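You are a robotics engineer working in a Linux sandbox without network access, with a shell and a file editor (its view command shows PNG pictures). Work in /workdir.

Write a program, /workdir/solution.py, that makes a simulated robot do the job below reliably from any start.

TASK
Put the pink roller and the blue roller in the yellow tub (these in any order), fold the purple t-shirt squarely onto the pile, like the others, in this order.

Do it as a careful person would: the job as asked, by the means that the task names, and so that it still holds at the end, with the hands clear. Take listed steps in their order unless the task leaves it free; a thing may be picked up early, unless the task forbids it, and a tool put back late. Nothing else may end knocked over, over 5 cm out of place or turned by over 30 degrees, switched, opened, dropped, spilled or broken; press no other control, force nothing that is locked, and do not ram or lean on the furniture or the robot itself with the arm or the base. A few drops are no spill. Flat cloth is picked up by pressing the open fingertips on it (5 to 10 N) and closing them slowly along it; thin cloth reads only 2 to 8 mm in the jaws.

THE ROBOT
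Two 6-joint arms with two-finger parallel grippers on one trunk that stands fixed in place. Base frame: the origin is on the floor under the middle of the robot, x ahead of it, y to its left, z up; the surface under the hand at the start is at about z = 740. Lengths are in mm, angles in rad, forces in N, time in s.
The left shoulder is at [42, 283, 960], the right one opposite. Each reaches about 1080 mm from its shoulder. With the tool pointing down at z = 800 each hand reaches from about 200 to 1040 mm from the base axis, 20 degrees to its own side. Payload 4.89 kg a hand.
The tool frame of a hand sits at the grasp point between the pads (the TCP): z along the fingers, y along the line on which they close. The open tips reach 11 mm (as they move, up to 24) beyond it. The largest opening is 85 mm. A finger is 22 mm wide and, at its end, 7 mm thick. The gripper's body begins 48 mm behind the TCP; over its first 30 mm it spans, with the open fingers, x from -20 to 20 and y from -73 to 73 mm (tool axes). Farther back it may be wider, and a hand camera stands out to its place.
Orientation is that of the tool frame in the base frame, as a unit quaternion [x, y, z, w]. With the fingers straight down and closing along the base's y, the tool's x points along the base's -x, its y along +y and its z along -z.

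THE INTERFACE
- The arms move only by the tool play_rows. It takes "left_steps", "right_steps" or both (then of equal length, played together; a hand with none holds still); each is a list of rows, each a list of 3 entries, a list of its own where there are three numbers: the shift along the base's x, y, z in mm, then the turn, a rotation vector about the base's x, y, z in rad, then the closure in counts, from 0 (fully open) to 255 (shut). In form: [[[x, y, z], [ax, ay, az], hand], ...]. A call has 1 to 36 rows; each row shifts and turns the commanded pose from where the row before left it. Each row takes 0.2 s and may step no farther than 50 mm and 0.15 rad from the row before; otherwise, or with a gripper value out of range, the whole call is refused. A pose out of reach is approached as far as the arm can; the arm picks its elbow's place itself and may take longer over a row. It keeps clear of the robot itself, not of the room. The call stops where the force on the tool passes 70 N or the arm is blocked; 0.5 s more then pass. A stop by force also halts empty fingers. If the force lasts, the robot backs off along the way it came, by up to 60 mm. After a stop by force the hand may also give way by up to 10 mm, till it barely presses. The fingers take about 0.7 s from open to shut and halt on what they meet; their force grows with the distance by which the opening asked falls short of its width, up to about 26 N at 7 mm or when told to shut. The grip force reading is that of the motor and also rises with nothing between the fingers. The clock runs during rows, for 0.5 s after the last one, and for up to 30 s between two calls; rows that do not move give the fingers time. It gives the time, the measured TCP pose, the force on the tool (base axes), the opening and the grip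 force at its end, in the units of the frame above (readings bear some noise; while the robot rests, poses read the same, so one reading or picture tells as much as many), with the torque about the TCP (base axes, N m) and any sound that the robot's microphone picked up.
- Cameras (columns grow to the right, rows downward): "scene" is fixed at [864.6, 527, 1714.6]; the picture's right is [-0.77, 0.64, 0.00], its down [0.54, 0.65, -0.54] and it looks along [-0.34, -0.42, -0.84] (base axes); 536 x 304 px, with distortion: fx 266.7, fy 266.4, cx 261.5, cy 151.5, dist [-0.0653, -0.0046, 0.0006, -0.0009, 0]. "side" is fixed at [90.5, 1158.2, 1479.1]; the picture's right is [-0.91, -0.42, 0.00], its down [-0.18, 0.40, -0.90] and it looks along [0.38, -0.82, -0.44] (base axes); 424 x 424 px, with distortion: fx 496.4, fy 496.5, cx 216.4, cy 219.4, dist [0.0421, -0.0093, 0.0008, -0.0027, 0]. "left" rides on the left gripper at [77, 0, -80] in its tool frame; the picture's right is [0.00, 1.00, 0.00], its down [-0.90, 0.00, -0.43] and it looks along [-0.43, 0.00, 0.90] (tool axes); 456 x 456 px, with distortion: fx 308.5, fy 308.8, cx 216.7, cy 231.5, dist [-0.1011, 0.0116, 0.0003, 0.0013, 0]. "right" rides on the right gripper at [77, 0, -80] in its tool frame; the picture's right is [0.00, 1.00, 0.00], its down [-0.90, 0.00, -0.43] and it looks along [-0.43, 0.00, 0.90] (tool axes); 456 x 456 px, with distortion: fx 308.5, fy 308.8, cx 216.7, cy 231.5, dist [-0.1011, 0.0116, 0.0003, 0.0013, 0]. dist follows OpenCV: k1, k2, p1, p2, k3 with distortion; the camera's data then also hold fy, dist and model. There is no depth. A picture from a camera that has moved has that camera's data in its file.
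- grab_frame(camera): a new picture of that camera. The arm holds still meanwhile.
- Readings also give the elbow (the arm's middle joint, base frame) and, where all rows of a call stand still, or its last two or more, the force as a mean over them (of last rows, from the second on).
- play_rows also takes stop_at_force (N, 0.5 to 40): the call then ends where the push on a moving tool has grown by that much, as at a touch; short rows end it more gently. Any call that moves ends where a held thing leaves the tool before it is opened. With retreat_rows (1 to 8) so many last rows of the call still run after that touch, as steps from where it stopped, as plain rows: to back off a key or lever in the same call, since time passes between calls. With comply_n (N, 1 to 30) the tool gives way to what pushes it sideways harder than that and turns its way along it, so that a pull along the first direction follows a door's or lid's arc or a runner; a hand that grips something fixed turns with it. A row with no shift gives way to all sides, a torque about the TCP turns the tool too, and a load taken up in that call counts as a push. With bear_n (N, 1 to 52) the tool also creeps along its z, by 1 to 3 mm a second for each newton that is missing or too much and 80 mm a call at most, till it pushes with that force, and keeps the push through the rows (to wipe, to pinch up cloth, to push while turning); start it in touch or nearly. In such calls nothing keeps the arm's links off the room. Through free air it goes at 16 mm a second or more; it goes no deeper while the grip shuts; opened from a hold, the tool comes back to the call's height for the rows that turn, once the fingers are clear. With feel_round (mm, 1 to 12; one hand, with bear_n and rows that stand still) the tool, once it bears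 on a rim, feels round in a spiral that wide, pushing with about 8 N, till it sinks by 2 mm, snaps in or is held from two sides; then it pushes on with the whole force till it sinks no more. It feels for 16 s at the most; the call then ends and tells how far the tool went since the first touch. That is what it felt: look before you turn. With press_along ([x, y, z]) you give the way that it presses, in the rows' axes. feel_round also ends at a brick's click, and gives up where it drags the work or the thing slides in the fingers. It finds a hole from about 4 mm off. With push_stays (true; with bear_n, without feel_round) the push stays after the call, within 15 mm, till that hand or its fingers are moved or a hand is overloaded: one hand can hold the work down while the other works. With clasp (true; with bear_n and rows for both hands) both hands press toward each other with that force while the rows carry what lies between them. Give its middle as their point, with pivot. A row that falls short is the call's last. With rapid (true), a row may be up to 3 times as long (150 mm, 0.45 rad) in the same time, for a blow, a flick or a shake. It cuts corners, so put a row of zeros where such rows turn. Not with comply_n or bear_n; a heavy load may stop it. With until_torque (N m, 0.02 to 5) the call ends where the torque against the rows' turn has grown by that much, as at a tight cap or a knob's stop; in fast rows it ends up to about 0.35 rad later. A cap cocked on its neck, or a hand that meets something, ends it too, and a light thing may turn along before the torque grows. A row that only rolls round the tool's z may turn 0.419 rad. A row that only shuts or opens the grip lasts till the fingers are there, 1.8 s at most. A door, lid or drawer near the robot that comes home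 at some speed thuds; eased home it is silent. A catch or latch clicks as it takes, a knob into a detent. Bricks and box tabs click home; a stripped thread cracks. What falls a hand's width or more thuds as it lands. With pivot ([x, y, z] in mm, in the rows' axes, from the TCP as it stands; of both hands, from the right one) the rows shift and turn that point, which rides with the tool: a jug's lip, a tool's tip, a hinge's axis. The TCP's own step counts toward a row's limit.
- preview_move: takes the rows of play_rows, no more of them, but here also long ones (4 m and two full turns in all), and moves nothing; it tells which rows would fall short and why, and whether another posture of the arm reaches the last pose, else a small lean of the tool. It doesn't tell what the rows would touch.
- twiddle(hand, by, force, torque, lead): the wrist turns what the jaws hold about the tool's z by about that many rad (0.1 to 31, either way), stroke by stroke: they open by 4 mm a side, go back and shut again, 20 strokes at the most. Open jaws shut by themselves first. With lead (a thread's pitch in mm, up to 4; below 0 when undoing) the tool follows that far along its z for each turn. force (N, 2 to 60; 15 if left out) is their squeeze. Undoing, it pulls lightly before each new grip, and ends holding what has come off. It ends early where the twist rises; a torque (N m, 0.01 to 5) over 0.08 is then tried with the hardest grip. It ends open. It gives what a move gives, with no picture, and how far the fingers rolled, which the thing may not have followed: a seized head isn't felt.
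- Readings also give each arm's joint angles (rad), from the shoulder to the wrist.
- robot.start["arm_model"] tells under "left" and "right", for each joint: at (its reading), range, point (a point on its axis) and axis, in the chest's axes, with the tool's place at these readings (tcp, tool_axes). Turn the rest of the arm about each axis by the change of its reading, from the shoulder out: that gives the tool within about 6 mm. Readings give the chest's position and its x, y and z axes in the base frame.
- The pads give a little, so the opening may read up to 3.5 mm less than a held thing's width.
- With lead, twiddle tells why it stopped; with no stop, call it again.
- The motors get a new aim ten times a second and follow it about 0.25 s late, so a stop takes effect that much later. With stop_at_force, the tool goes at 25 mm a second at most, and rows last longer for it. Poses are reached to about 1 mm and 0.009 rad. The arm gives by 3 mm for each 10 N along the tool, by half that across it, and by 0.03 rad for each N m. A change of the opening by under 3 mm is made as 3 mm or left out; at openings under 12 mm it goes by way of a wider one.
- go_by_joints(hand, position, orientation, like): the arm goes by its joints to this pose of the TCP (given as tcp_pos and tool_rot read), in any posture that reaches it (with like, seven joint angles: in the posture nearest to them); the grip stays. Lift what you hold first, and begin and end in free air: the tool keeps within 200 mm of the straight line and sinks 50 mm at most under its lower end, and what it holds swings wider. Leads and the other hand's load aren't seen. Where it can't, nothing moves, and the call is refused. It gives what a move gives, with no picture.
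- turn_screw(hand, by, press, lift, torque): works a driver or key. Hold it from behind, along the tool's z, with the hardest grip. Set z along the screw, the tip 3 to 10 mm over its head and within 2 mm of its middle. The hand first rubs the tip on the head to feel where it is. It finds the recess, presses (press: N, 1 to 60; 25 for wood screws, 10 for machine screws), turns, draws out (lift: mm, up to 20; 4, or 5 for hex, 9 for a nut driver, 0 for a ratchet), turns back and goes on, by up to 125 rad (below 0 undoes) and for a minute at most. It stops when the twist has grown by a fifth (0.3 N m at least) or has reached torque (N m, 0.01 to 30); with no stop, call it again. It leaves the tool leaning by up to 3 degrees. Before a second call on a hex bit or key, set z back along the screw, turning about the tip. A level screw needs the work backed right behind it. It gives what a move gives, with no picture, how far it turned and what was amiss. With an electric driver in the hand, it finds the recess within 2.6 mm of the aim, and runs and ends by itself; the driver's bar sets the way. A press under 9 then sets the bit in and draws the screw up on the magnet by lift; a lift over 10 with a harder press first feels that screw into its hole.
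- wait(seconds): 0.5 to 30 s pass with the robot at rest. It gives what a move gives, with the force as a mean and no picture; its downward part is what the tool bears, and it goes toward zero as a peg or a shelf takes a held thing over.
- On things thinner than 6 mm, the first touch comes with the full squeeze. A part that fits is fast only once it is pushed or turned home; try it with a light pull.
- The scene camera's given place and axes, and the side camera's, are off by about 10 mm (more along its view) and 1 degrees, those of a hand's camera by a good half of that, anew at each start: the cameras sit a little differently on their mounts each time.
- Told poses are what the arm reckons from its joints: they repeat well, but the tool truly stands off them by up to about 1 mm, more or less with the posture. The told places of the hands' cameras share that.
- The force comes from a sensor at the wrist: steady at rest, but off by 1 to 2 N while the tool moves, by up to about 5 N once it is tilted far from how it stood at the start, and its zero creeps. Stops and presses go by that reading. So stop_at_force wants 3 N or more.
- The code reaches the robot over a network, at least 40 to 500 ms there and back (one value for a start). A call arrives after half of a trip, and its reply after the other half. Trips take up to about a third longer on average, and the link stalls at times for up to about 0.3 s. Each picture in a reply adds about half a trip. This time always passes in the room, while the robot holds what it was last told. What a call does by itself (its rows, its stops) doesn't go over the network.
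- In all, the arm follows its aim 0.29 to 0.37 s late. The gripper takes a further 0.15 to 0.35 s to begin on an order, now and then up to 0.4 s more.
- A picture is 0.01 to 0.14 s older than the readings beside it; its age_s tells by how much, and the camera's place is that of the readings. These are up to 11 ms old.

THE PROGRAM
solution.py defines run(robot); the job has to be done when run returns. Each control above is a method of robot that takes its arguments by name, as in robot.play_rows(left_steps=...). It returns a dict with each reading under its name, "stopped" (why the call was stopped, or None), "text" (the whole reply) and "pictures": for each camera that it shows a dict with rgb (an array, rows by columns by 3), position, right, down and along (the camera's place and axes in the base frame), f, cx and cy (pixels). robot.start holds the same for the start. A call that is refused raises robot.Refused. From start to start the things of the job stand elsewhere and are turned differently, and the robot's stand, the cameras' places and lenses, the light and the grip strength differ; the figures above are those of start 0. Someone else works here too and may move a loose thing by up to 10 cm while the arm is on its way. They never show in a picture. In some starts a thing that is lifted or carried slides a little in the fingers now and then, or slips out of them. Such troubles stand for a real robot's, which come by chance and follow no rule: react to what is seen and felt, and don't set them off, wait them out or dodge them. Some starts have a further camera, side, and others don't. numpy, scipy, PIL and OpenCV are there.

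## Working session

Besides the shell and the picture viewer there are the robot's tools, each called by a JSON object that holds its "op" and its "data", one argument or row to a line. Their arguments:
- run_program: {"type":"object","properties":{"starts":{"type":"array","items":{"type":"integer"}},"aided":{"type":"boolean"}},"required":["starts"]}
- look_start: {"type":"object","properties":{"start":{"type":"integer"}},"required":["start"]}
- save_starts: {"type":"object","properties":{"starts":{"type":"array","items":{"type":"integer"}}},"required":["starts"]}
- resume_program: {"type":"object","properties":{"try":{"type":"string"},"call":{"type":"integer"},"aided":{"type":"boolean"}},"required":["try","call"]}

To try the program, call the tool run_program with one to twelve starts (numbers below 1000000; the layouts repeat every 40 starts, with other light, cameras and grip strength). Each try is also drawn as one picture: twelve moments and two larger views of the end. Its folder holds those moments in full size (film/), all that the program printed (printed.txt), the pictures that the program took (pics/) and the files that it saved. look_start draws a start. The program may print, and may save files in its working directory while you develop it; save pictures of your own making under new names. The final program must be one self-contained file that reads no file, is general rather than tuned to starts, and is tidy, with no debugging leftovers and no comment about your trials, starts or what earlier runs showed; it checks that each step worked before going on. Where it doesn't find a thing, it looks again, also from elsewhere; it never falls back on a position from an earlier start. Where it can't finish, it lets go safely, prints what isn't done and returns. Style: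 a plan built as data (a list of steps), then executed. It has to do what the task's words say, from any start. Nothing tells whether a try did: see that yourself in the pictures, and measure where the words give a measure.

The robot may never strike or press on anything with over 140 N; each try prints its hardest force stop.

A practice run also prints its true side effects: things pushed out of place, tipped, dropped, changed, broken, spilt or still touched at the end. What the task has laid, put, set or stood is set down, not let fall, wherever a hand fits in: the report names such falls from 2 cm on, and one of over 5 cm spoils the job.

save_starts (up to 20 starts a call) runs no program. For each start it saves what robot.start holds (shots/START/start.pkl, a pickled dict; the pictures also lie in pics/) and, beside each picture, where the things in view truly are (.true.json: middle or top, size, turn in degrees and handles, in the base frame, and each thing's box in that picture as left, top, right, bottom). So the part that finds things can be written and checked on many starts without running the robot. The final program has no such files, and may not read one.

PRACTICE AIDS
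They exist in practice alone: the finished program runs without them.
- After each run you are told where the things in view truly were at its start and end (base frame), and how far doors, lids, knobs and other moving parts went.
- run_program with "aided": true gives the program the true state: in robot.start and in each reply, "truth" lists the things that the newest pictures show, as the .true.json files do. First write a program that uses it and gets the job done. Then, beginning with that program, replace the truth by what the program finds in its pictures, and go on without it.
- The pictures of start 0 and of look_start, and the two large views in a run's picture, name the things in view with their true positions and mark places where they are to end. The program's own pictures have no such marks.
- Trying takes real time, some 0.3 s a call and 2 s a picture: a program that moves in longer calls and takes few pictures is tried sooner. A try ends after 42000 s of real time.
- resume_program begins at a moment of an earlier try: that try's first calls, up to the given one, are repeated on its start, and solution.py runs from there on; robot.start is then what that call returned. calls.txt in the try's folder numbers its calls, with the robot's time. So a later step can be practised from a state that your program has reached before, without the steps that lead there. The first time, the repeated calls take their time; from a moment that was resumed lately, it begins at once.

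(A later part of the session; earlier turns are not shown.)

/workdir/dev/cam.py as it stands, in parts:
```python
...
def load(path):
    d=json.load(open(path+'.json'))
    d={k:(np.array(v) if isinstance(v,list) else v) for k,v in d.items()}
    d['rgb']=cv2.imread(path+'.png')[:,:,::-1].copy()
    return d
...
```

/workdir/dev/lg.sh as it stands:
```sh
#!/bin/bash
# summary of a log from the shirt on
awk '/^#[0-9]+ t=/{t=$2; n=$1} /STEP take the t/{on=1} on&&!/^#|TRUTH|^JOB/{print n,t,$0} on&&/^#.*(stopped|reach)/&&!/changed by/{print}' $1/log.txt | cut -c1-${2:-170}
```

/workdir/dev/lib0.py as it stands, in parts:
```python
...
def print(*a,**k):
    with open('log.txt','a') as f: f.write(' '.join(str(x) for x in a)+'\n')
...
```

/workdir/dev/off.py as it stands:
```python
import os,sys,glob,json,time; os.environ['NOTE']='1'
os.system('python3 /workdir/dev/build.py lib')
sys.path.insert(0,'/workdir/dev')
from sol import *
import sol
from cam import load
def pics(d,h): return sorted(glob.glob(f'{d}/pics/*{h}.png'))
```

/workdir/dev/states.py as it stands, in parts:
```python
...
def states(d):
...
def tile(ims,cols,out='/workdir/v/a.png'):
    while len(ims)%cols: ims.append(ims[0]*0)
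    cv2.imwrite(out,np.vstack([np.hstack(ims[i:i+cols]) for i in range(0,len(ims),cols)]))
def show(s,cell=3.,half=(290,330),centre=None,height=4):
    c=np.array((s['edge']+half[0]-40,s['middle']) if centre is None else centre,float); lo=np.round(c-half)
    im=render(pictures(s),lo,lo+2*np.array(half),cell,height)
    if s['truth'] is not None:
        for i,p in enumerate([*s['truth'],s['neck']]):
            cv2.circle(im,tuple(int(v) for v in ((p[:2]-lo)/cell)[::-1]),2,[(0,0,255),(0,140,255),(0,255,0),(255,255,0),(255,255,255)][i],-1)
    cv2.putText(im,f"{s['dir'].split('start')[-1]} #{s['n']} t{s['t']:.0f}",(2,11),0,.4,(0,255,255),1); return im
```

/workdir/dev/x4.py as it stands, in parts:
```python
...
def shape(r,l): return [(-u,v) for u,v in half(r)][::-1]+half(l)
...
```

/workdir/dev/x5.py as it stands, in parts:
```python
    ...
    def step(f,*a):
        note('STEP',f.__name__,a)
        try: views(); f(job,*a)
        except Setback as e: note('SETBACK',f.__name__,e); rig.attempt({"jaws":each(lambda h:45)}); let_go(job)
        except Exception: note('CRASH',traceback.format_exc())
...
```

View /workdir/v/a.png

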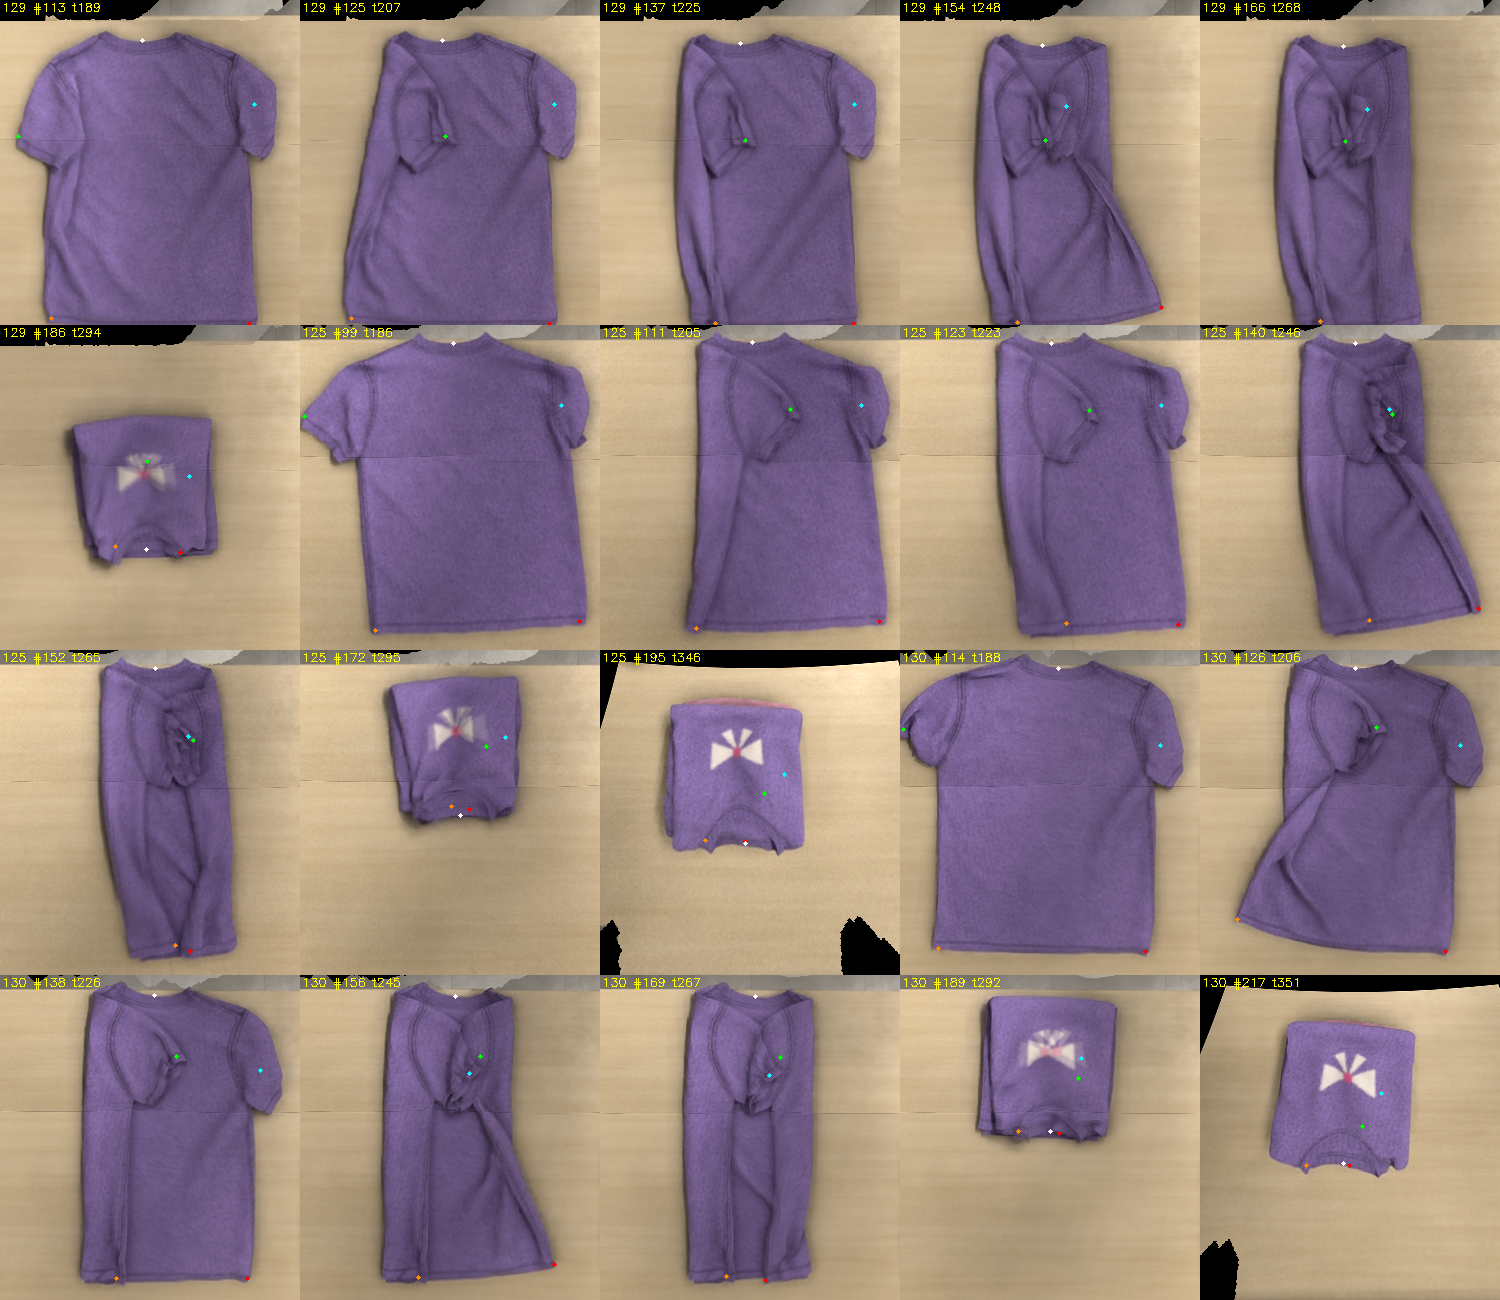

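```bash
cd /workdir && for s in 120 122 129 125 130 138 145 142 133; do echo "== $s"; dev/lg.sh runs/024_start$s 170 | grep " side -\?1 \| fold [lr]" | sed 's/\[\([-0-9. ]*\)\]$//' | cut -d' ' -f1,3-; done; cat dev/states.py
```

```text
== 120
#111 side -1 220 [169 465] [220 146] (177 207 220 184 167 169 172 174 175)
#117 fold right (196 142) (20 142) 
#123 side -1 130 [169 465] [173 423] (105 113 120 130 137 145 158 171 173)
#129 fold right [158 445] (58 462) 
#135 side -1 112 [94 487] [116 321] (107 109 109 112 113 115 116 114 111)
#140 fold right [105 321] (76 321) 
#146 side -1 120 [119 467] [124 343] (111 115 118 120 123 123 124 124 121)
#151 fold right [108 447] (58 462) 
#157 side -1 117 [68 488] [117 81] (115 117 117 114 111 107 96 90 81)
#162 fold right [106 81] (75 81) 
#168 side -1 114 [70 488] [114 177] (114 111 113 114 109 103 100 94 85)
#174 side 1 225 [157 478] [225 137] (159 213 225 194 157 160 160 161 161)
#180 fold left (201 138) (15 138) 
#186 side 1 104 [122 482] [127 474] (97 99 100 104 109 112 116 119 125)
#191 fold left [111 462] (58 462) 
#197 side 1 104 [97 470] [109 288] (95 99 100 104 107 109 106 102 99)
== 122
#139 side -1 219 [165 449] [219 156] (187 209 219 169 171 170 168 167 168)
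#145 fold right (195 130) (21 130) 
#151 side -1 123 [166 446] [168 440] (103 109 115 123 131 137 155 167 168)
#157 fold right [155 426] (58 459) 
#163 side -1 109 [82 490] [110 279] (105 109 107 107 109 109 108 104 98)
#169 side 1 212 [177 468] [212 155] (158 204 212 188 165 170 176 180 180)
#175 fold left (188 143) (28 143) 
#181 side 1 117 [139 475] [151 459] (97 100 108 117 121 128 136 141 151)
#187 fold left [128 455] (58 459) 
#193 side 1 112 [84 483] [112 193] (96 100 107 112 108 102 100 96 94)
== 129
#111 side -1 206 [160 462] [206 179] (169 192 204 199 160 166 165 168 166)
#117 fold right (182 150) (34 150) 
#123 side -1 133 [160 462] [168 434] (101 112 124 133 144 154 165 166 166)
#129 fold right [149 442] (58 460) 
#135 side -1 111 [84 477] [114 295] (103 106 106 111 112 114 111 103 94)
#141 side 1 207 [170 468] [207 93] (179 207 206 201 165 166 169 169 172)
#146 fold left (183 135) (33 135) 
#152 side 1 103 [180 442] [180 442] (99 101 100 103 106 130 153 173 180)
#158 fold left [169 422] (58 460) 
#164 side 1 102 [112 470] [114 446] (99 101 100 101 101 100 101 109 114)
== 125
#97 side -1 261 [165 467] [261 129] (210 256 257 212 174 175 173 172 168)
#103 fold right (237 122) (-21 122) 
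#109 side -1 109 [141 464] [143 462] (101 105 107 109 114 119 125 134 143)
#115 fold right [130 444] (58 459) 
#121 side -1 109 [87 471] [109 204] (103 106 107 109 107 103 98 93 92)
#127 side 1 199 [173 475] [199 112] (179 199 197 185 166 170 171 177 177)
#132 fold left (175 125) (41 125) 
#138 side 1 94 [166 452] [169 445] (91 94 94 92 110 132 149 164 169)
#144 fold left [155 432] (58 459) 
#150 side 1 97 [95 465] [100 297] (91 93 95 97 98 100 94 93 98)
== 130
#112 side -1 245 [177 470] [245 127] (206 241 223 177 176 175 174 175 178)
#118 fold right (221 113) (-4.79 113) 
#124 side -1 103 [174 425] [174 421] (96 101 101 103 102 129 152 171 144)
#130 fold right [163 405] (58 460) 
#136 side -1 104 [101 476] [104 258] (96 101 102 103 104 103 100 99 102)
#142 side 1 212 [163 474] [212 177] (182 201 212 209 170 171 172 173 170)
#148 fold left (188 150) (28 150) 
#154 side 1 101 [172 452] [174 450] (100 101 100 99 102 121 144 164 174)
#161 fold left [161 432] (58 460) 
#167 side 1 103 [99 470] [105 463] (100 103 102 103 102 103 100 96 105)
== 138
#142 side -1 238 [167 466] [238 143] (201 224 238 213 170 168 169 170 170)
#148 fold right (214 139) (1.96 139) 
#154 side -1 103 [134 460] [138 454] (103 102 102 103 104 106 115 128 138)
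#160 fold right [123 440] (58 462) 
#166 side -1 105 [83 477] [105 94] (105 105 102 101 101 100 93 88 87)
#172 side 1 171 [181 474] [184 452] (127 150 168 171 173 176 181 182 184)
#177 fold left (147 150) (69 150) 
#183 side 1 125 [180 454] [180 450] (101 107 104 125 138 150 165 172 180)
#189 fold left [169 434] (58 462) 
#195 side 1 116 [117 471] [118 269] (103 112 116 115 117 118 117 113 118)
#200 fold left [106 451] (58 462) 
#206 side 1 116 [87 479] [116 131] (107 115 116 115 115 112 109 103 92)
#211 fold left [105 131] (76 131) 
#217 side 1 119 [107 483] [126 282] (105 108 114 119 124 126 121 119 118)
#222 fold left [115 282] (66 282) 
#228 side 1 116 [109 475] [116 111] (107 116 114 109 103 104 107 108 110)
== 145
#113 side -1 228 [161 454] [228 165] (187 215 228 201 161 167 168 170 166)
#118 fold right (204 144) (12 144) 
#124 side -1 122 [161 444] [168 421] (99 107 114 122 127 141 158 168 163)
#130 fold right [150 424] (58 459) 
#136 side -1 111 [74 494] [111 129] (105 111 110 110 111 108 102 93 87)
#142 side 1 245 [187 470] [245 121] (171 235 239 207 169 174 178 183 190)
#147 fold left (221 129) (-5.14 129) 
#153 side 1 103 [183 448] [184 442] (97 100 101 103 107 111 138 170 184)
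#159 fold left [172 428] (58 459) 
#165 side 1 107 [114 482] [123 464] (97 100 103 107 112 114 114 115 123)
#170 fold left [112 464] (69 464) 
#176 side 1 109 [104 489] [120 422] (97 100 104 109 115 116 119 119 120)
#181 fold left [109 422] (72 422) 
#187 side 1 111 [128 478] [137 460] (97 101 106 111 115 119 124 129 137)
#192 fold left [117 458] (58 459) 
#198 side 1 112 [84 491] [114 230] (95 101 106 112 114 110 103 99 94)
== 142
#111 side -1 230 [161 474] [230 160] (176 212 230 203 165 168 170 172 171)
#117 fold right (206 147) (10 147) 
#123 side -1 121 [155 472] [163 442] (101 106 116 121 131 138 148 160 163)
#128 fold right [144 452] (58 460) 
#134 side -1 117 [85 483] [117 207] (102 108 112 117 117 117 110 104 95)
#139 fold right [106 207] (75 207) 
#145 side -1 116 [89 481] [119 259] (107 112 116 115 119 119 116 108 101)
#150 fold right [108 259] (73 259) 
#156 side -1 123 [99 475] [125 295] (111 116 120 123 121 125 122 116 111)
#161 fold right [114 295] (67 295) 
#167 side -1 126 [107 475] [128 341] (116 122 124 125 125 123 128 124 121)
#172 fold right [117 341] (64 341) 
#178 side -1 113 [97 473] [113 57] (113 112 108 105 101 99 94 98 101)
#184 side 1 196 [133 479] [196 175] (162 192 194 193 147 142 140 138 137)
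#189 fold left (172 145) (44 145) 
#195 side 1 99 [135 479] [137 477] (98 98 98 99 97 104 114 124 135)
#201 fold left [124 459] (58 460) 
#207 side 1 101 [83 484] [101 209] (98 98 98 101 99 96 96 96 93)
== 133
#138 side -1 196 [162 472] [196 98] (186 196 188 181 170 170 169 167 166)
#143 fold right (172 117) (44 117) 
#149 side -1 103 [178 446] [180 444] (100 100 101 103 130 152 165 175 180)
#155 fold right [167 426] (58 460) 
#161 side -1 103 [118 465] [118 465] (100 100 101 103 106 106 113 115 118)
#166 fold right [107 445] (58 460) 
#172 side -1 105 [92 485] [106 259] (104 104 104 105 106 104 103 99 96)
#178 side 1 183 [158 474] [183 160] (173 180 183 183 169 164 162 161 160)
#184 fold left (159 132) (57 132) 
#190 side 1 111 [148 466] [150 462] (99 104 103 111 116 124 133 141 150)
#196 fold left [137 446] (58 460) 
#202 side 1 116 [90 465] [116 127] (105 108 114 107 107 102 96 89 90)
#207 fold left [105 127] (76 127) 
#213 side 1 117 [92 465] [117 203] (113 112 111 117 117 112 104 97 92)
#218 fold left [106 203] (75 203) 
#224 side 1 118 [94 465] [118 77] (116 118 116 107 112 112 110 105 94)
exec(open('/workdir/dev/off.py').read())
import pickle,re
def states(d):
    J=pickle.load(open(d+'/job.pkl','rb')); L=open(d+'/log.txt').read().split('\n'); out=[]
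    eyes=each(lambda h:Eye())
    for h in HANDS: eyes[h].offset,eyes[h].wood=J[h][0],list(J[h][1])
    files=sorted(f for f in glob.glob(d+'/pics/*.png') if not os.path.basename(f).startswith('000')); k=0; truth=neck=None; t=n=0; step=''; looked=False
    for l in L:
        m=re.match(r'#(\d+) t=([\d.]+)',l)
        if m: n,t=int(m[1]),float(m[2]); looked=False
        m=re.match(r'#(\d+) picture (\w+)',l)
        if m: k+=1; n=int(m[1])
        if l.startswith('STEP'): step=l[5:]
        if 'TRUTH purple' in l:
            truth=np.array(eval(re.sub(r'(?<=[\d)]) (?=[-\d(])',',',l[l.index('('):l.index('neck')])),float)
            neck=np.array(l[l.index('neck')+6:l.index(') open')].split(),float)
        base=dict(truth=truth,neck=neck,eyes=eyes,edge=J['edge'],dir=d,t=t,n=n,step=step)
        if l.startswith('LOOKED'):
            w=l.split(); out.append(dict(base,files=files[k-int(w[1]):k],middle=float(w[3]),kind='look')); looked=True
        if l.startswith('on pile'): out.append(dict(base,files=files[k-1:k],middle=J['middle'],kind='pile'))
    return out
def pictures(s): return [Picture(load(f[:-4]),s['eyes'][f[:-4].split('_')[-1]]) for f in s['files']]
def render(P,lo,hi,cell=2.,height=4):
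    g=np.stack(np.meshgrid(np.arange(lo[0],hi[0],cell),np.arange(lo[1],hi[1],cell),indexing='ij'),-1); acc=0;W=1e-9
    for p in P:
        at=p.pixels(g,height).astype('f4'); ok=~ndimage.binary_dilation(ndimage.binary_opening(p.mask(UNKNOWN),iterations=3),iterations=8)
        w=cv2.remap(ok.astype('f4'),at[...,0],at[...,1],1)[...,None]/(1+((g-p.mounted()[0][:2])**2).sum(-1,keepdims=True)/250**2)**4
        r0,b0,l0=np.median(p.eye.wood,0); gain=200/np.exp(l0)*np.array([1,np.exp(r0-.12),np.exp(r0-b0-.34)])
        acc=acc+w*cv2.remap(p.rgb,at[...,0],at[...,1],2)*gain; W=W+w
    return np.clip(acc/W,0,255).astype('u1')[...,::-1].copy()
def tile(ims,cols,out='/workdir/v/a.png'):
    while len(ims)%cols: ims.append(ims[0]*0)
    cv2.imwrite(out,np.vstack([np.hstack(ims[i:i+cols]) for i in range(0,len(ims),cols)]))
def show(s,cell=3.,half=(290,330),centre=None,height=4):
    c=np.array((s['edge']+half[0]-40,s['middle']) if centre is None else centre,float); lo=np.round(c-half)
    im=render(pictures(s),lo,lo+2*np.array(half),cell,height)
    if s['truth'] is not None:
        for i,p in enumerate([*s['truth'],s['neck']]):
            cv2.circle(im,tuple(int(v) for v in ((p[:2]-lo)/cell)[::-1]),2,[(0,0,255),(0,140,255),(0,255,0),(255,255,0),(255,255,255)][i],-1)
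    cv2.putText(im,f"{s['dir'].split('start')[-1]} #{s['n']} t{s['t']:.0f}",(2,11),0,.4,(0,255,255),1); return im
```

```bash
cd /workdir && python3 - <<'EOF'
s=open('dev/states.py').read()
s=s.replace("if l.startswith('on pile'): out.append","if l.startswith('package') and step.startswith('lay') and not looked: out.append")
open('dev/states.py','w').write(s)
EOF
cat > dev/t32.py <<'EOF'
exec(open('/workdir/dev/states.py').read())
ims=[]
for a in sys.argv[1:]:
    d='runs/'+a; S=states(d)
    H=[s for s in S if s['step']=='fold it in half']; P=[s for s in S if s['kind']=='pile']
    row=[show(s,1.6,(250,150),(s['truth'][:2,:2].mean(0)+s['neck'][:2])/2) for s in H[:1]]
    two=[show(s,1.6,(156,150),(s['truth'][:2,:2].mean(0)+s['neck'][:2])/2-(105,0),12) for s in H[1:2]]+[show(s,1.6,(156,150),(s['truth'][:2,:2].mean(0)+s['neck'][:2])/2-(105,0),53) for s in P[-1:]]
    im=np.zeros((392,376,3),'u1')
    for r in row: im[:r.shape[0],:188]=r[:,:188]
    for i,r in enumerate(two): im[196*i:196*i+195,188:]=r[:195,:188]
    ims.append(im)
tile(ims,4)
EOF
python3 dev/t32.py $(cd runs; ls -d 024_*); ls runs/024_start120/pics | tail -3; grep -m2 -A3 "purple" shots/*/pics/*scene*.true.json 2>/dev/null | head -5
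```

```text
384_left.png
389_left.json
389_left.png
shots/0/pics/000_scene.true.json:{"time_s": 0.0, "things": [{"name": "pink roller", "centre": [541.0, -128.0, 756.0], "size": [33.0, 33.0, 60.0], "yaw": 36.0, "tilt": 90, "foot_top_z": [740.0, 773.0], "box": [212, 126, 228, 134]}, {"name": "roller tub", "top": [494.0, -425.0, 744.0], "size": [136.0, 96.0], "yaw": -94.0}, {"name": "blue roller", "centre": [603.0, -268.0, 756.0], "size": [33.0, 33.0, 60.0], "yaw": -167.0, "tilt": 90, "foot_top_z": [740.0, 773.0], "box": [186, 111, 198, 125]}, {"name": "purple pyjama t-shirt", "centre": [746.0, 463.0, 770.0], "corners": [[635.0, 515.0, 776.0], [713.0, 339.0, 748.0], [859.0, 405.0, 756.0], [809.0, 557.0, 752.0]], "top_z": 822.0, "own_corners": [[837.0, 398.0, 746.0], [680.0, 378.0, 746.0], [723.0, 406.0, 759.0], [823.0, 492.0, 745.0]], "lies_open": 0.22, "neck": [671.0, 484.0, 745.0], "box": [234, 235, 308, 307]}, {"name": "yellow tub", "centre": [494.0, -425.0, 765.0], "size": [150.0, 110.0, 50.0], "yaw": -94.0, "tilt": 0, "foot_top_z": [740.0, 790.0], "box": [177, 72, 210, 103]}, {"name": "white laundry basket", "centre": [746.0, 444.0, 770.0], "size": [270.0, 250.0, 60.0], "yaw": -2.0, "tilt": 0, "foot_top_z": [740.0, 800.0], "box": [215, 214, 321, 322]}]}
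--
shots/1/pics/000_scene.true.json:{"time_s": 0.0, "things": [{"name": "pink roller", "centre": [640.0, -169.0, 756.0], "size": [33.0, 33.0, 60.0], "yaw": 160.0, "tilt": 90, "foot_top_z": [740.0, 773.0], "box": [212, 139, 223, 154]}, {"name": "roller tub", "top": [548.0, -436.0, 744.0], "size": [136.0, 96.0], "yaw": -114.0}, {"name": "blue roller", "centre": [638.0, -284.0, 756.0], "size": [33.0, 33.0, 60.0], "yaw": -143.0, "tilt": 90, "foot_top_z": [740.0, 773.0], "box": [196, 126, 212, 136]}, {"name": "purple pyjama t-shirt", "centre": [804.0, 383.0, 770.0], "corners": [[687.0, 421.0, 776.0], [787.0, 256.0, 748.0], [924.0, 340.0, 756.0], [855.0, 484.0, 752.0]], "top_z": 822.0, "own_corners": [[903.0, 331.0, 746.0], [749.0, 291.0, 746.0], [788.0, 324.0, 759.0], [876.0, 422.0, 745.0]], "lies_open": 0.22, "neck": [726.0, 394.0, 745.0], "box": [230, 240, 304, 309]}, {"name": "yellow tub", "centre": [548.0, -436.0, 765.0], "size": [150.0, 110.0, 50.0], "yaw": -114.0, "tilt": 0, "foot_top_z": [740.0, 790.0], "box": [190, 88, 217, 117]}]}
--
shots/10/pics/000_scene.true.json:{"time_s": 0.0, "things": [{"name": "pink roller", "centre": [716.0, -169.0, 756.0], "size": [33.0, 33.0, 60.0], "yaw": 166.0, "tilt": 90, "foot_top_z": [740.0, 773.0], "box": [218, 129, 227, 144]}, {"name": "roller tub", "top": [679.0, -394.0, 744.0], "size": [136.0, 96.0], "yaw": -116.0}, {"name": "blue roller", "centre": [728.0, -250.0, 756.0], "size": [33.0, 33.0, 60.0], "yaw": 0.0, "tilt": 90, "foot_top_z": [740.0, 773.0], "box": [209, 117, 220, 132]}, {"name": "purple pyjama t-shirt", "centre": [905.0, 415.0, 770.0], "corners": [[792.0, 464.0, 776.0], [876.0, 290.0, 748.0], [1020.0, 361.0, 756.0], [966.0, 511.0, 752.0]], "top_z": 822.0, "own_corners": [[998.0, 353.0, 746.0], [842.0, 329.0, 746.0],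 [884.0, 358.0, 759.0], [981.0, 447.0, 745.0]], "lies_open": 0.22, "neck": [829.0, 434.0, 745.0], "box": [169, 238, 260, 310]}, {"name": "yellow tub", "centre": [679.0, -394.0, 765.0], "size": [150.0, 110.0, 50.0], "yaw": -116.0, "tilt": 0, "foot_top_z": [740.0, 790.0], "box": [200, 88, 231, 117]}]}
```

View /workdir/v/a.png

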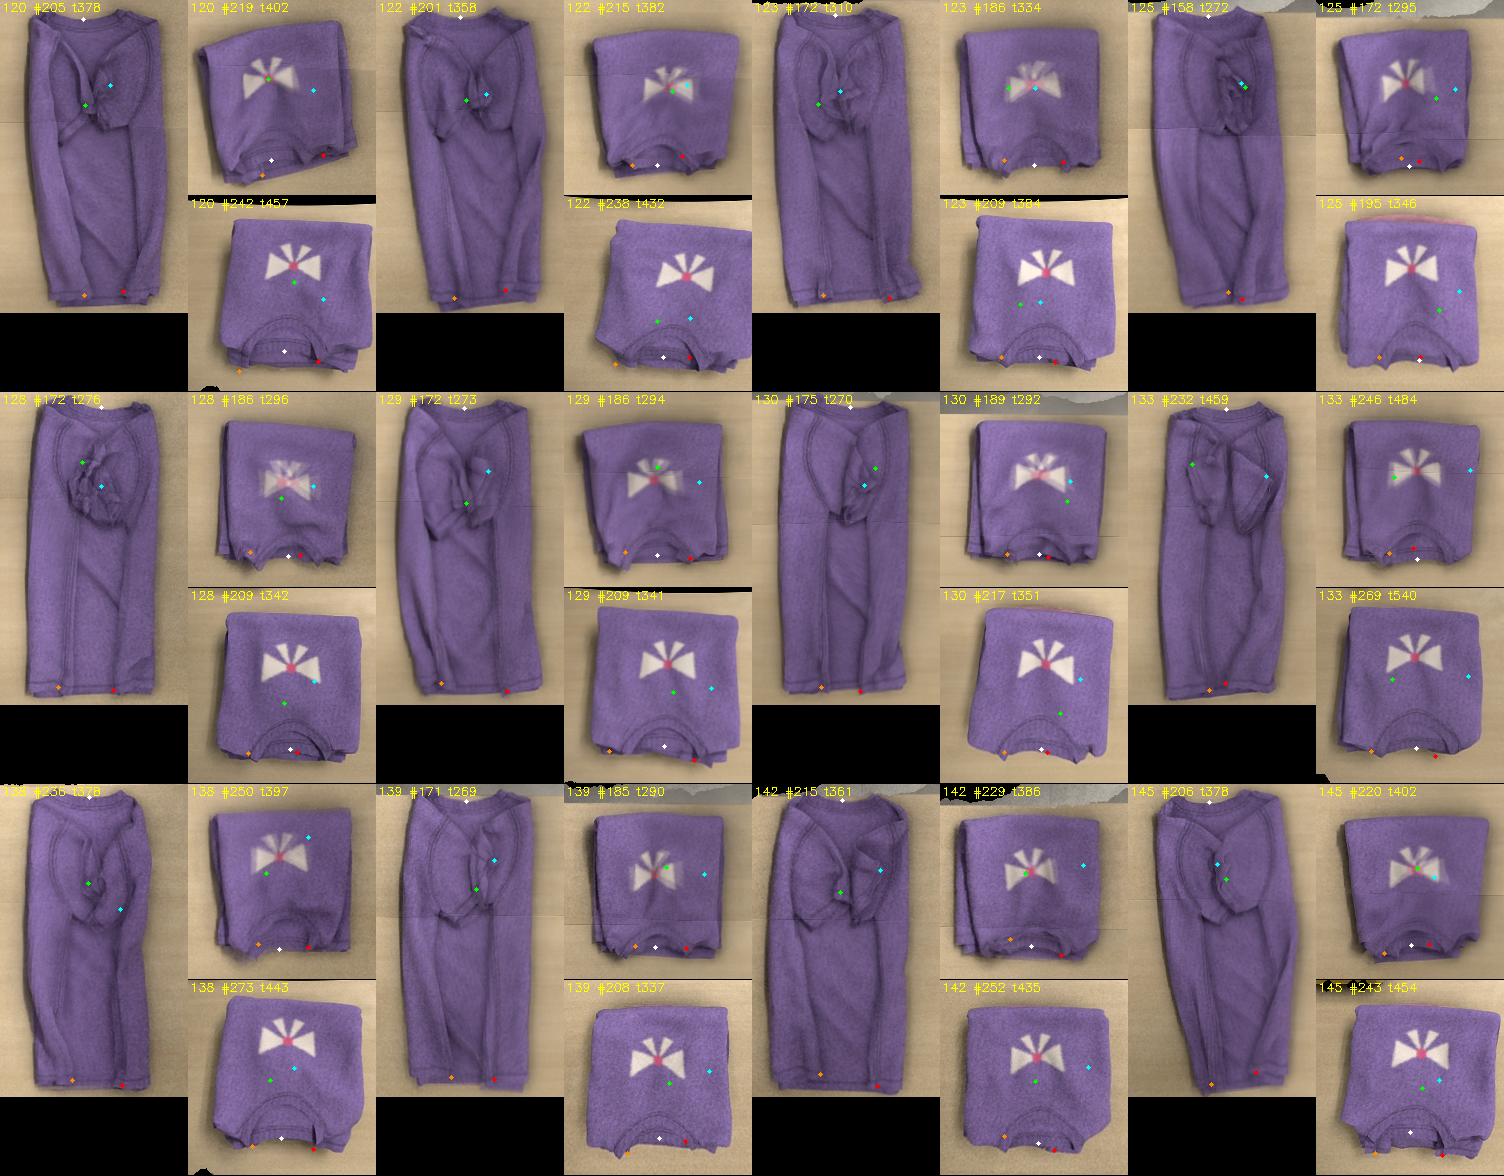

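```bash
cd /workdir && awk '/STEP put the pink/{on=1} /STEP take the t/{on=0} on&&!/TRUTH|^JOB/' runs/024_start138/log.txt | cut -c1-190; python3 - <<'EOF'
import json,glob
t=json.load(open(glob.glob('/workdir/shots/0/pics/*.true.json')[0]))
for f in glob.glob('/workdir/shots/0/pics/*.true.json'):
    for x in json.load(open(f))['things']:
        if 'folded' in x['name'] or 'pile' in x['name']: print(x)
EOF
```

```text
STEP put the pink roller in the tub
#21 t=22.9 rows=7 real=21 l:[427 430 1094] F[-0.2 -0.4 -0.8] o=85.1 r:[394 -530 1048] F[-0.1 0.4 0.4] o=85.1  
#22 picture right
tub ([328 -555] 1.4 [73 54])
#23 t=25.4 rows=8 real=23 l:[427 431 1094] F[-0.3 -0.4 -0.8] o=85.1 r:[415 -226 1049] F[-0.1 0 0.6] o=85.1  
#24 picture right
#25 t=29.1 rows=14 real=26 r:[351 -225 839] F[-0.1 0.2 1.1] o=52.1  
#26 picture right
roller ([350 -225] -1.3 [30 16])
#27 t=30.2 rows=1 real=27 r:[349 -225 806] F[0.5 -0.3 1.4] o=52.1  
#28 t=32.5 rows=1 real=29 r:[349 -225 768] F[0.2 0 1.3] o=52.1 {stop_at_force:8} 
#29 t=34.0 rows=1 real=30 r:[349 -225 769] F[0.3 0.3 1.2] o=32.8  
#30 t=38.2 rows=17 real=34 r:[352 -559 849] F[-0.1 0.2 0.9] o=32.8  
#31 picture right
tub again ([327 -554] 1.39 [73 54]) 2.38
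#32 t=39.5 rows=2 real=36 r:[333 -530 822] F[-0.9 0.8 0.5] o=32.8  
#33 t=42.2 rows=2 real=38 r:[332 -529 773] F[0 0.3 0.5] o=32.8 {stop_at_force:6} 
#34 t=43.8 rows=3 real=40 r:[332 -530 863] F[-0.6 0.5 0.1] o=43.7  
#35 t=45.5 rows=5 real=41 l:[427 430 1094] F[0.6 0.3 -0.3] o=85.1 r:[390 -529 1048] F[-0.8 0.1 -0.3] o=85.1  
#36 picture right
tub ([328 -555] 1.4 [73 54])
STEP put the blue roller in the tub
#37 t=46.9 rows=2 real=44 l:[427 430 1094] F[0.5 0.3 0] o=85.1 r:[390 -529 1048] F[-1.2 0 -0.3] o=85.1  
#38 picture right
tub ([328 -555] 1.4 [73 54])
#39 t=48.9 rows=6 real=46 l:[427 431 1094] F[0.5 0.5 0] o=85.1 r:[466 -345 1049] F[0.3 0.2 -0.4] o=85.1  
#40 picture right
#41 t=51.4 rows=8 real=48 r:[402 -342 840] F[0.1 0.2 0.5] o=52.1  
#42 picture right
roller ([404 -345] -0.948 [30 16])
#43 t=52.5 rows=1 real=49 r:[404 -344 806] F[0.3 -0.3 0.9] o=52.1  
#44 t=54.8 rows=1 real=51 r:[404 -344 768] F[-0.1 0 0.2] o=52.1 {stop_at_force:8} 
#45 t=56.4 rows=1 real=52 r:[404 -344 768] F[-0.2 -0.1 0.1] o=32.8  
#46 t=58.7 rows=8 real=55 r:[352 -558 849] F[-0.3 0.2 0.4] o=32.8  
#47 picture right
tub again ([328 -554] 1.39 [73 54]) 2.32
#48 t=60.0 rows=2 real=57 r:[323 -579 823] F[0.2 0 0.8] o=32.8  
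#49 t=62.1 rows=2 real=59 r:[323 -579 797] F[-0.4 -0.7 1.6] o=32.8 {stop_at_force:6} stopped in row 2 (right hand): the force on the tool changed by as muc
#50 t=63.0 rows=1 real=60 r:[328 -555 834] F[-0.5 -0.3 0.2] o=32.8  
#51 t=65.3 rows=2 real=62 r:[328 -555 804] F[-0.6 -0.3 0.8] o=32.8 {stop_at_force:6} stopped in row 2 (right hand): the force on the tool changed by as muc
#52 t=67.0 rows=3 real=64 r:[327 -554 894] F[0.1 0.2 -0.4] o=43.7  
#53 t=69.5 rows=5 real=66 l:[427 431 1094] F[0.4 0 -0.5] o=85.1 r:[390 -530 1048] F[-0.2 0.1 -0.4] o=85.1  
#54 picture right
tub ([328 -555] 1.4 [73 54])
```

```bash
cd /workdir && python3 - <<'EOF'
import cv2,numpy as np,glob
f=sorted(glob.glob('runs/024_start138/pics/*right.png'))
print([x.split('/')[-1] for x in f[7:18]])
ims=[cv2.imread(x) for x in f if int(x.split('/')[-1][:3]) in (38,47,54)]
cv2.imwrite('v/a.png',np.hstack(ims))
EOF
for s in 120 122 123 125 128 129 130 133 139 142 145; do awk '/STEP put the pink/{on=1} /STEP take the t/{on=0} on&&/stop_at_force:6/' runs/024_start$s/log.txt | cut -d' ' -f5-12 | tr '\n' '|'; echo; done; grep -h '"folded' shots/0/pics/*.true.json | python3 -c "
import sys,json
for l in sys.stdin:
    for x in json.loads(l)['things']:
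        if 'folded' in x['name']: print(x)" | head -3; grep -l "folded pink" shots/*/pics/*.true.json | head -1 | xargs python3 -c "
import sys,json
for x in json.load(open(sys.argv[1]))['things']:
    if 'folded' in x['name']: print(x)"
```

```text
['023_right.png', '025_right.png', '028_right.png', '030_right.png', '037_right.png', '043_right.png', '045_right.png', '048_right.png', '050_right.png', '056_right.png', '065_right.png']
r:[495 -401 772] F[-0.8 0.2 1.4] o=32.6 {stop_at_force:6}|r:[492 -453 773] F[-0.4 0.3 0.5] o=32.6 {stop_at_force:6}|
r:[535 -390 772] F[0.2 0.3 -0.2] o=32.8 {stop_at_force:6}|r:[534 -443 773] F[0.2 0.1 0.2] o=32.8 {stop_at_force:6}|
r:[433 -414 773] F[0.1 1.2 0.4] o=32.8 {stop_at_force:6}|r:[402 -455 773] F[0.6 0.6 0] o=32.8 {stop_at_force:6}|
r:[620 -376 774] F[-0.8 1 0.2] o=32.8 {stop_at_force:6}|r:[604 -427 773] F[-0.9 0.6 0.3] o=32.4 {stop_at_force:6}|
r:[438 -456 773] F[-0.1 0 0.3] o=32.8 {stop_at_force:6}|r:[434 -509 773] F[-0.7 -0.1 -0.1] o=32.8 {stop_at_force:6}|
r:[527 -454 772] F[-0.5 -0.4 0.3] o=32.5 {stop_at_force:6}|r:[520 -402 772] F[-0.1 -0.4 0.1] o=32.9 {stop_at_force:6}|
r:[689 -374 774] F[-0.1 0 0.2] o=32.8 {stop_at_force:6}|r:[666 -420 773] F[0.1 -0.1 0.3] o=32.8 {stop_at_force:6}|
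r:[542 -401 773] F[-0.7 -0.3 0.1] o=32.8 {stop_at_force:6}|r:[519 -446 773] F[-0.9 0.4 -0.3] o=32.8 {stop_at_force:6}|
r:[697 -499 772] F[0.1 0.1 0.5] o=32.8 {stop_at_force:6}|r:[673 -452 772] F[0.1 0.1 0] o=32.8 {stop_at_force:6}|
r:[623 -426 774] F[0.3 0.5 0.1] o=32.6 {stop_at_force:6}|r:[609 -474 772] F[0.5 0.3 0.5] o=32.3 {stop_at_force:6}|
r:[624 -380 774] F[1.5 0.5 -0.3] o=32.9 {stop_at_force:6}|r:[624 -433 774] F[-0.6 0.5 0.6] o=32.9 {stop_at_force:6}|
{'name': 'folded pink t-shirt', 'centre': [628.0, -531.0, 771.0], 'size': [215.0, 244.0, 21.0], 'yaw': -89.0, 'tilt': 0, 'foot_top_z': [761.0, 781.0]}
{'name': 'folded green t-shirt', 'centre': [637.0, -526.0, 750.0], 'size': [215.0, 244.0, 21.0], 'yaw': -91.0, 'tilt': 0, 'foot_top_z': [738.0, 762.0]}Traceback (most recent call last):
  File "<stdin>", line 5, in <module>
    return _nx.concatenate(arrs, 1, dtype=dtype, casting=casting)
           ~~~~~~~~~~~~~~~^^^^^^^^^^^^^^^^^^^^^^^^^^^^^^^^^^^^^^^
ValueError: need at least one array to concatenate
```

View /workdir/v/a.png

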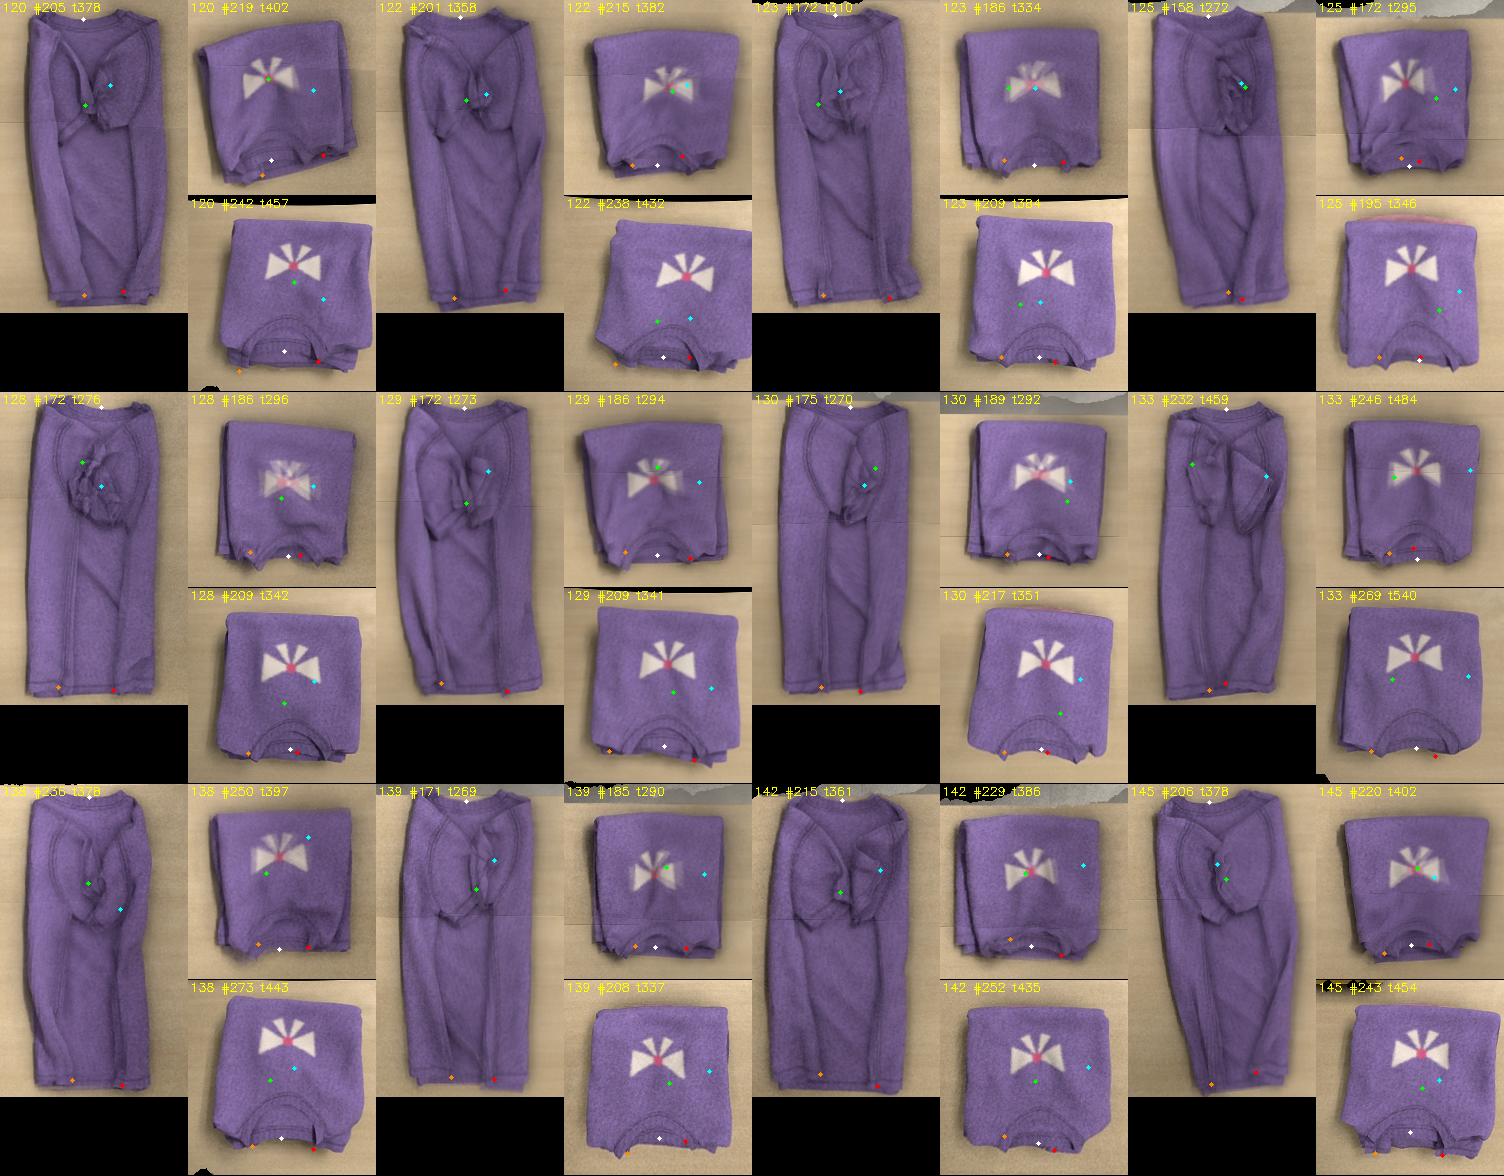

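```bash
cd /workdir && python3 - <<'EOF'
import cv2,numpy as np,glob
ims=[cv2.imread(f'runs/024_start138/pics/{n:03d}_right.png')[60:400,40:400] for n in (45,56,65)]
cv2.imwrite('v/a.png',np.hstack(ims))
EOF
```

```text
(no output)
```

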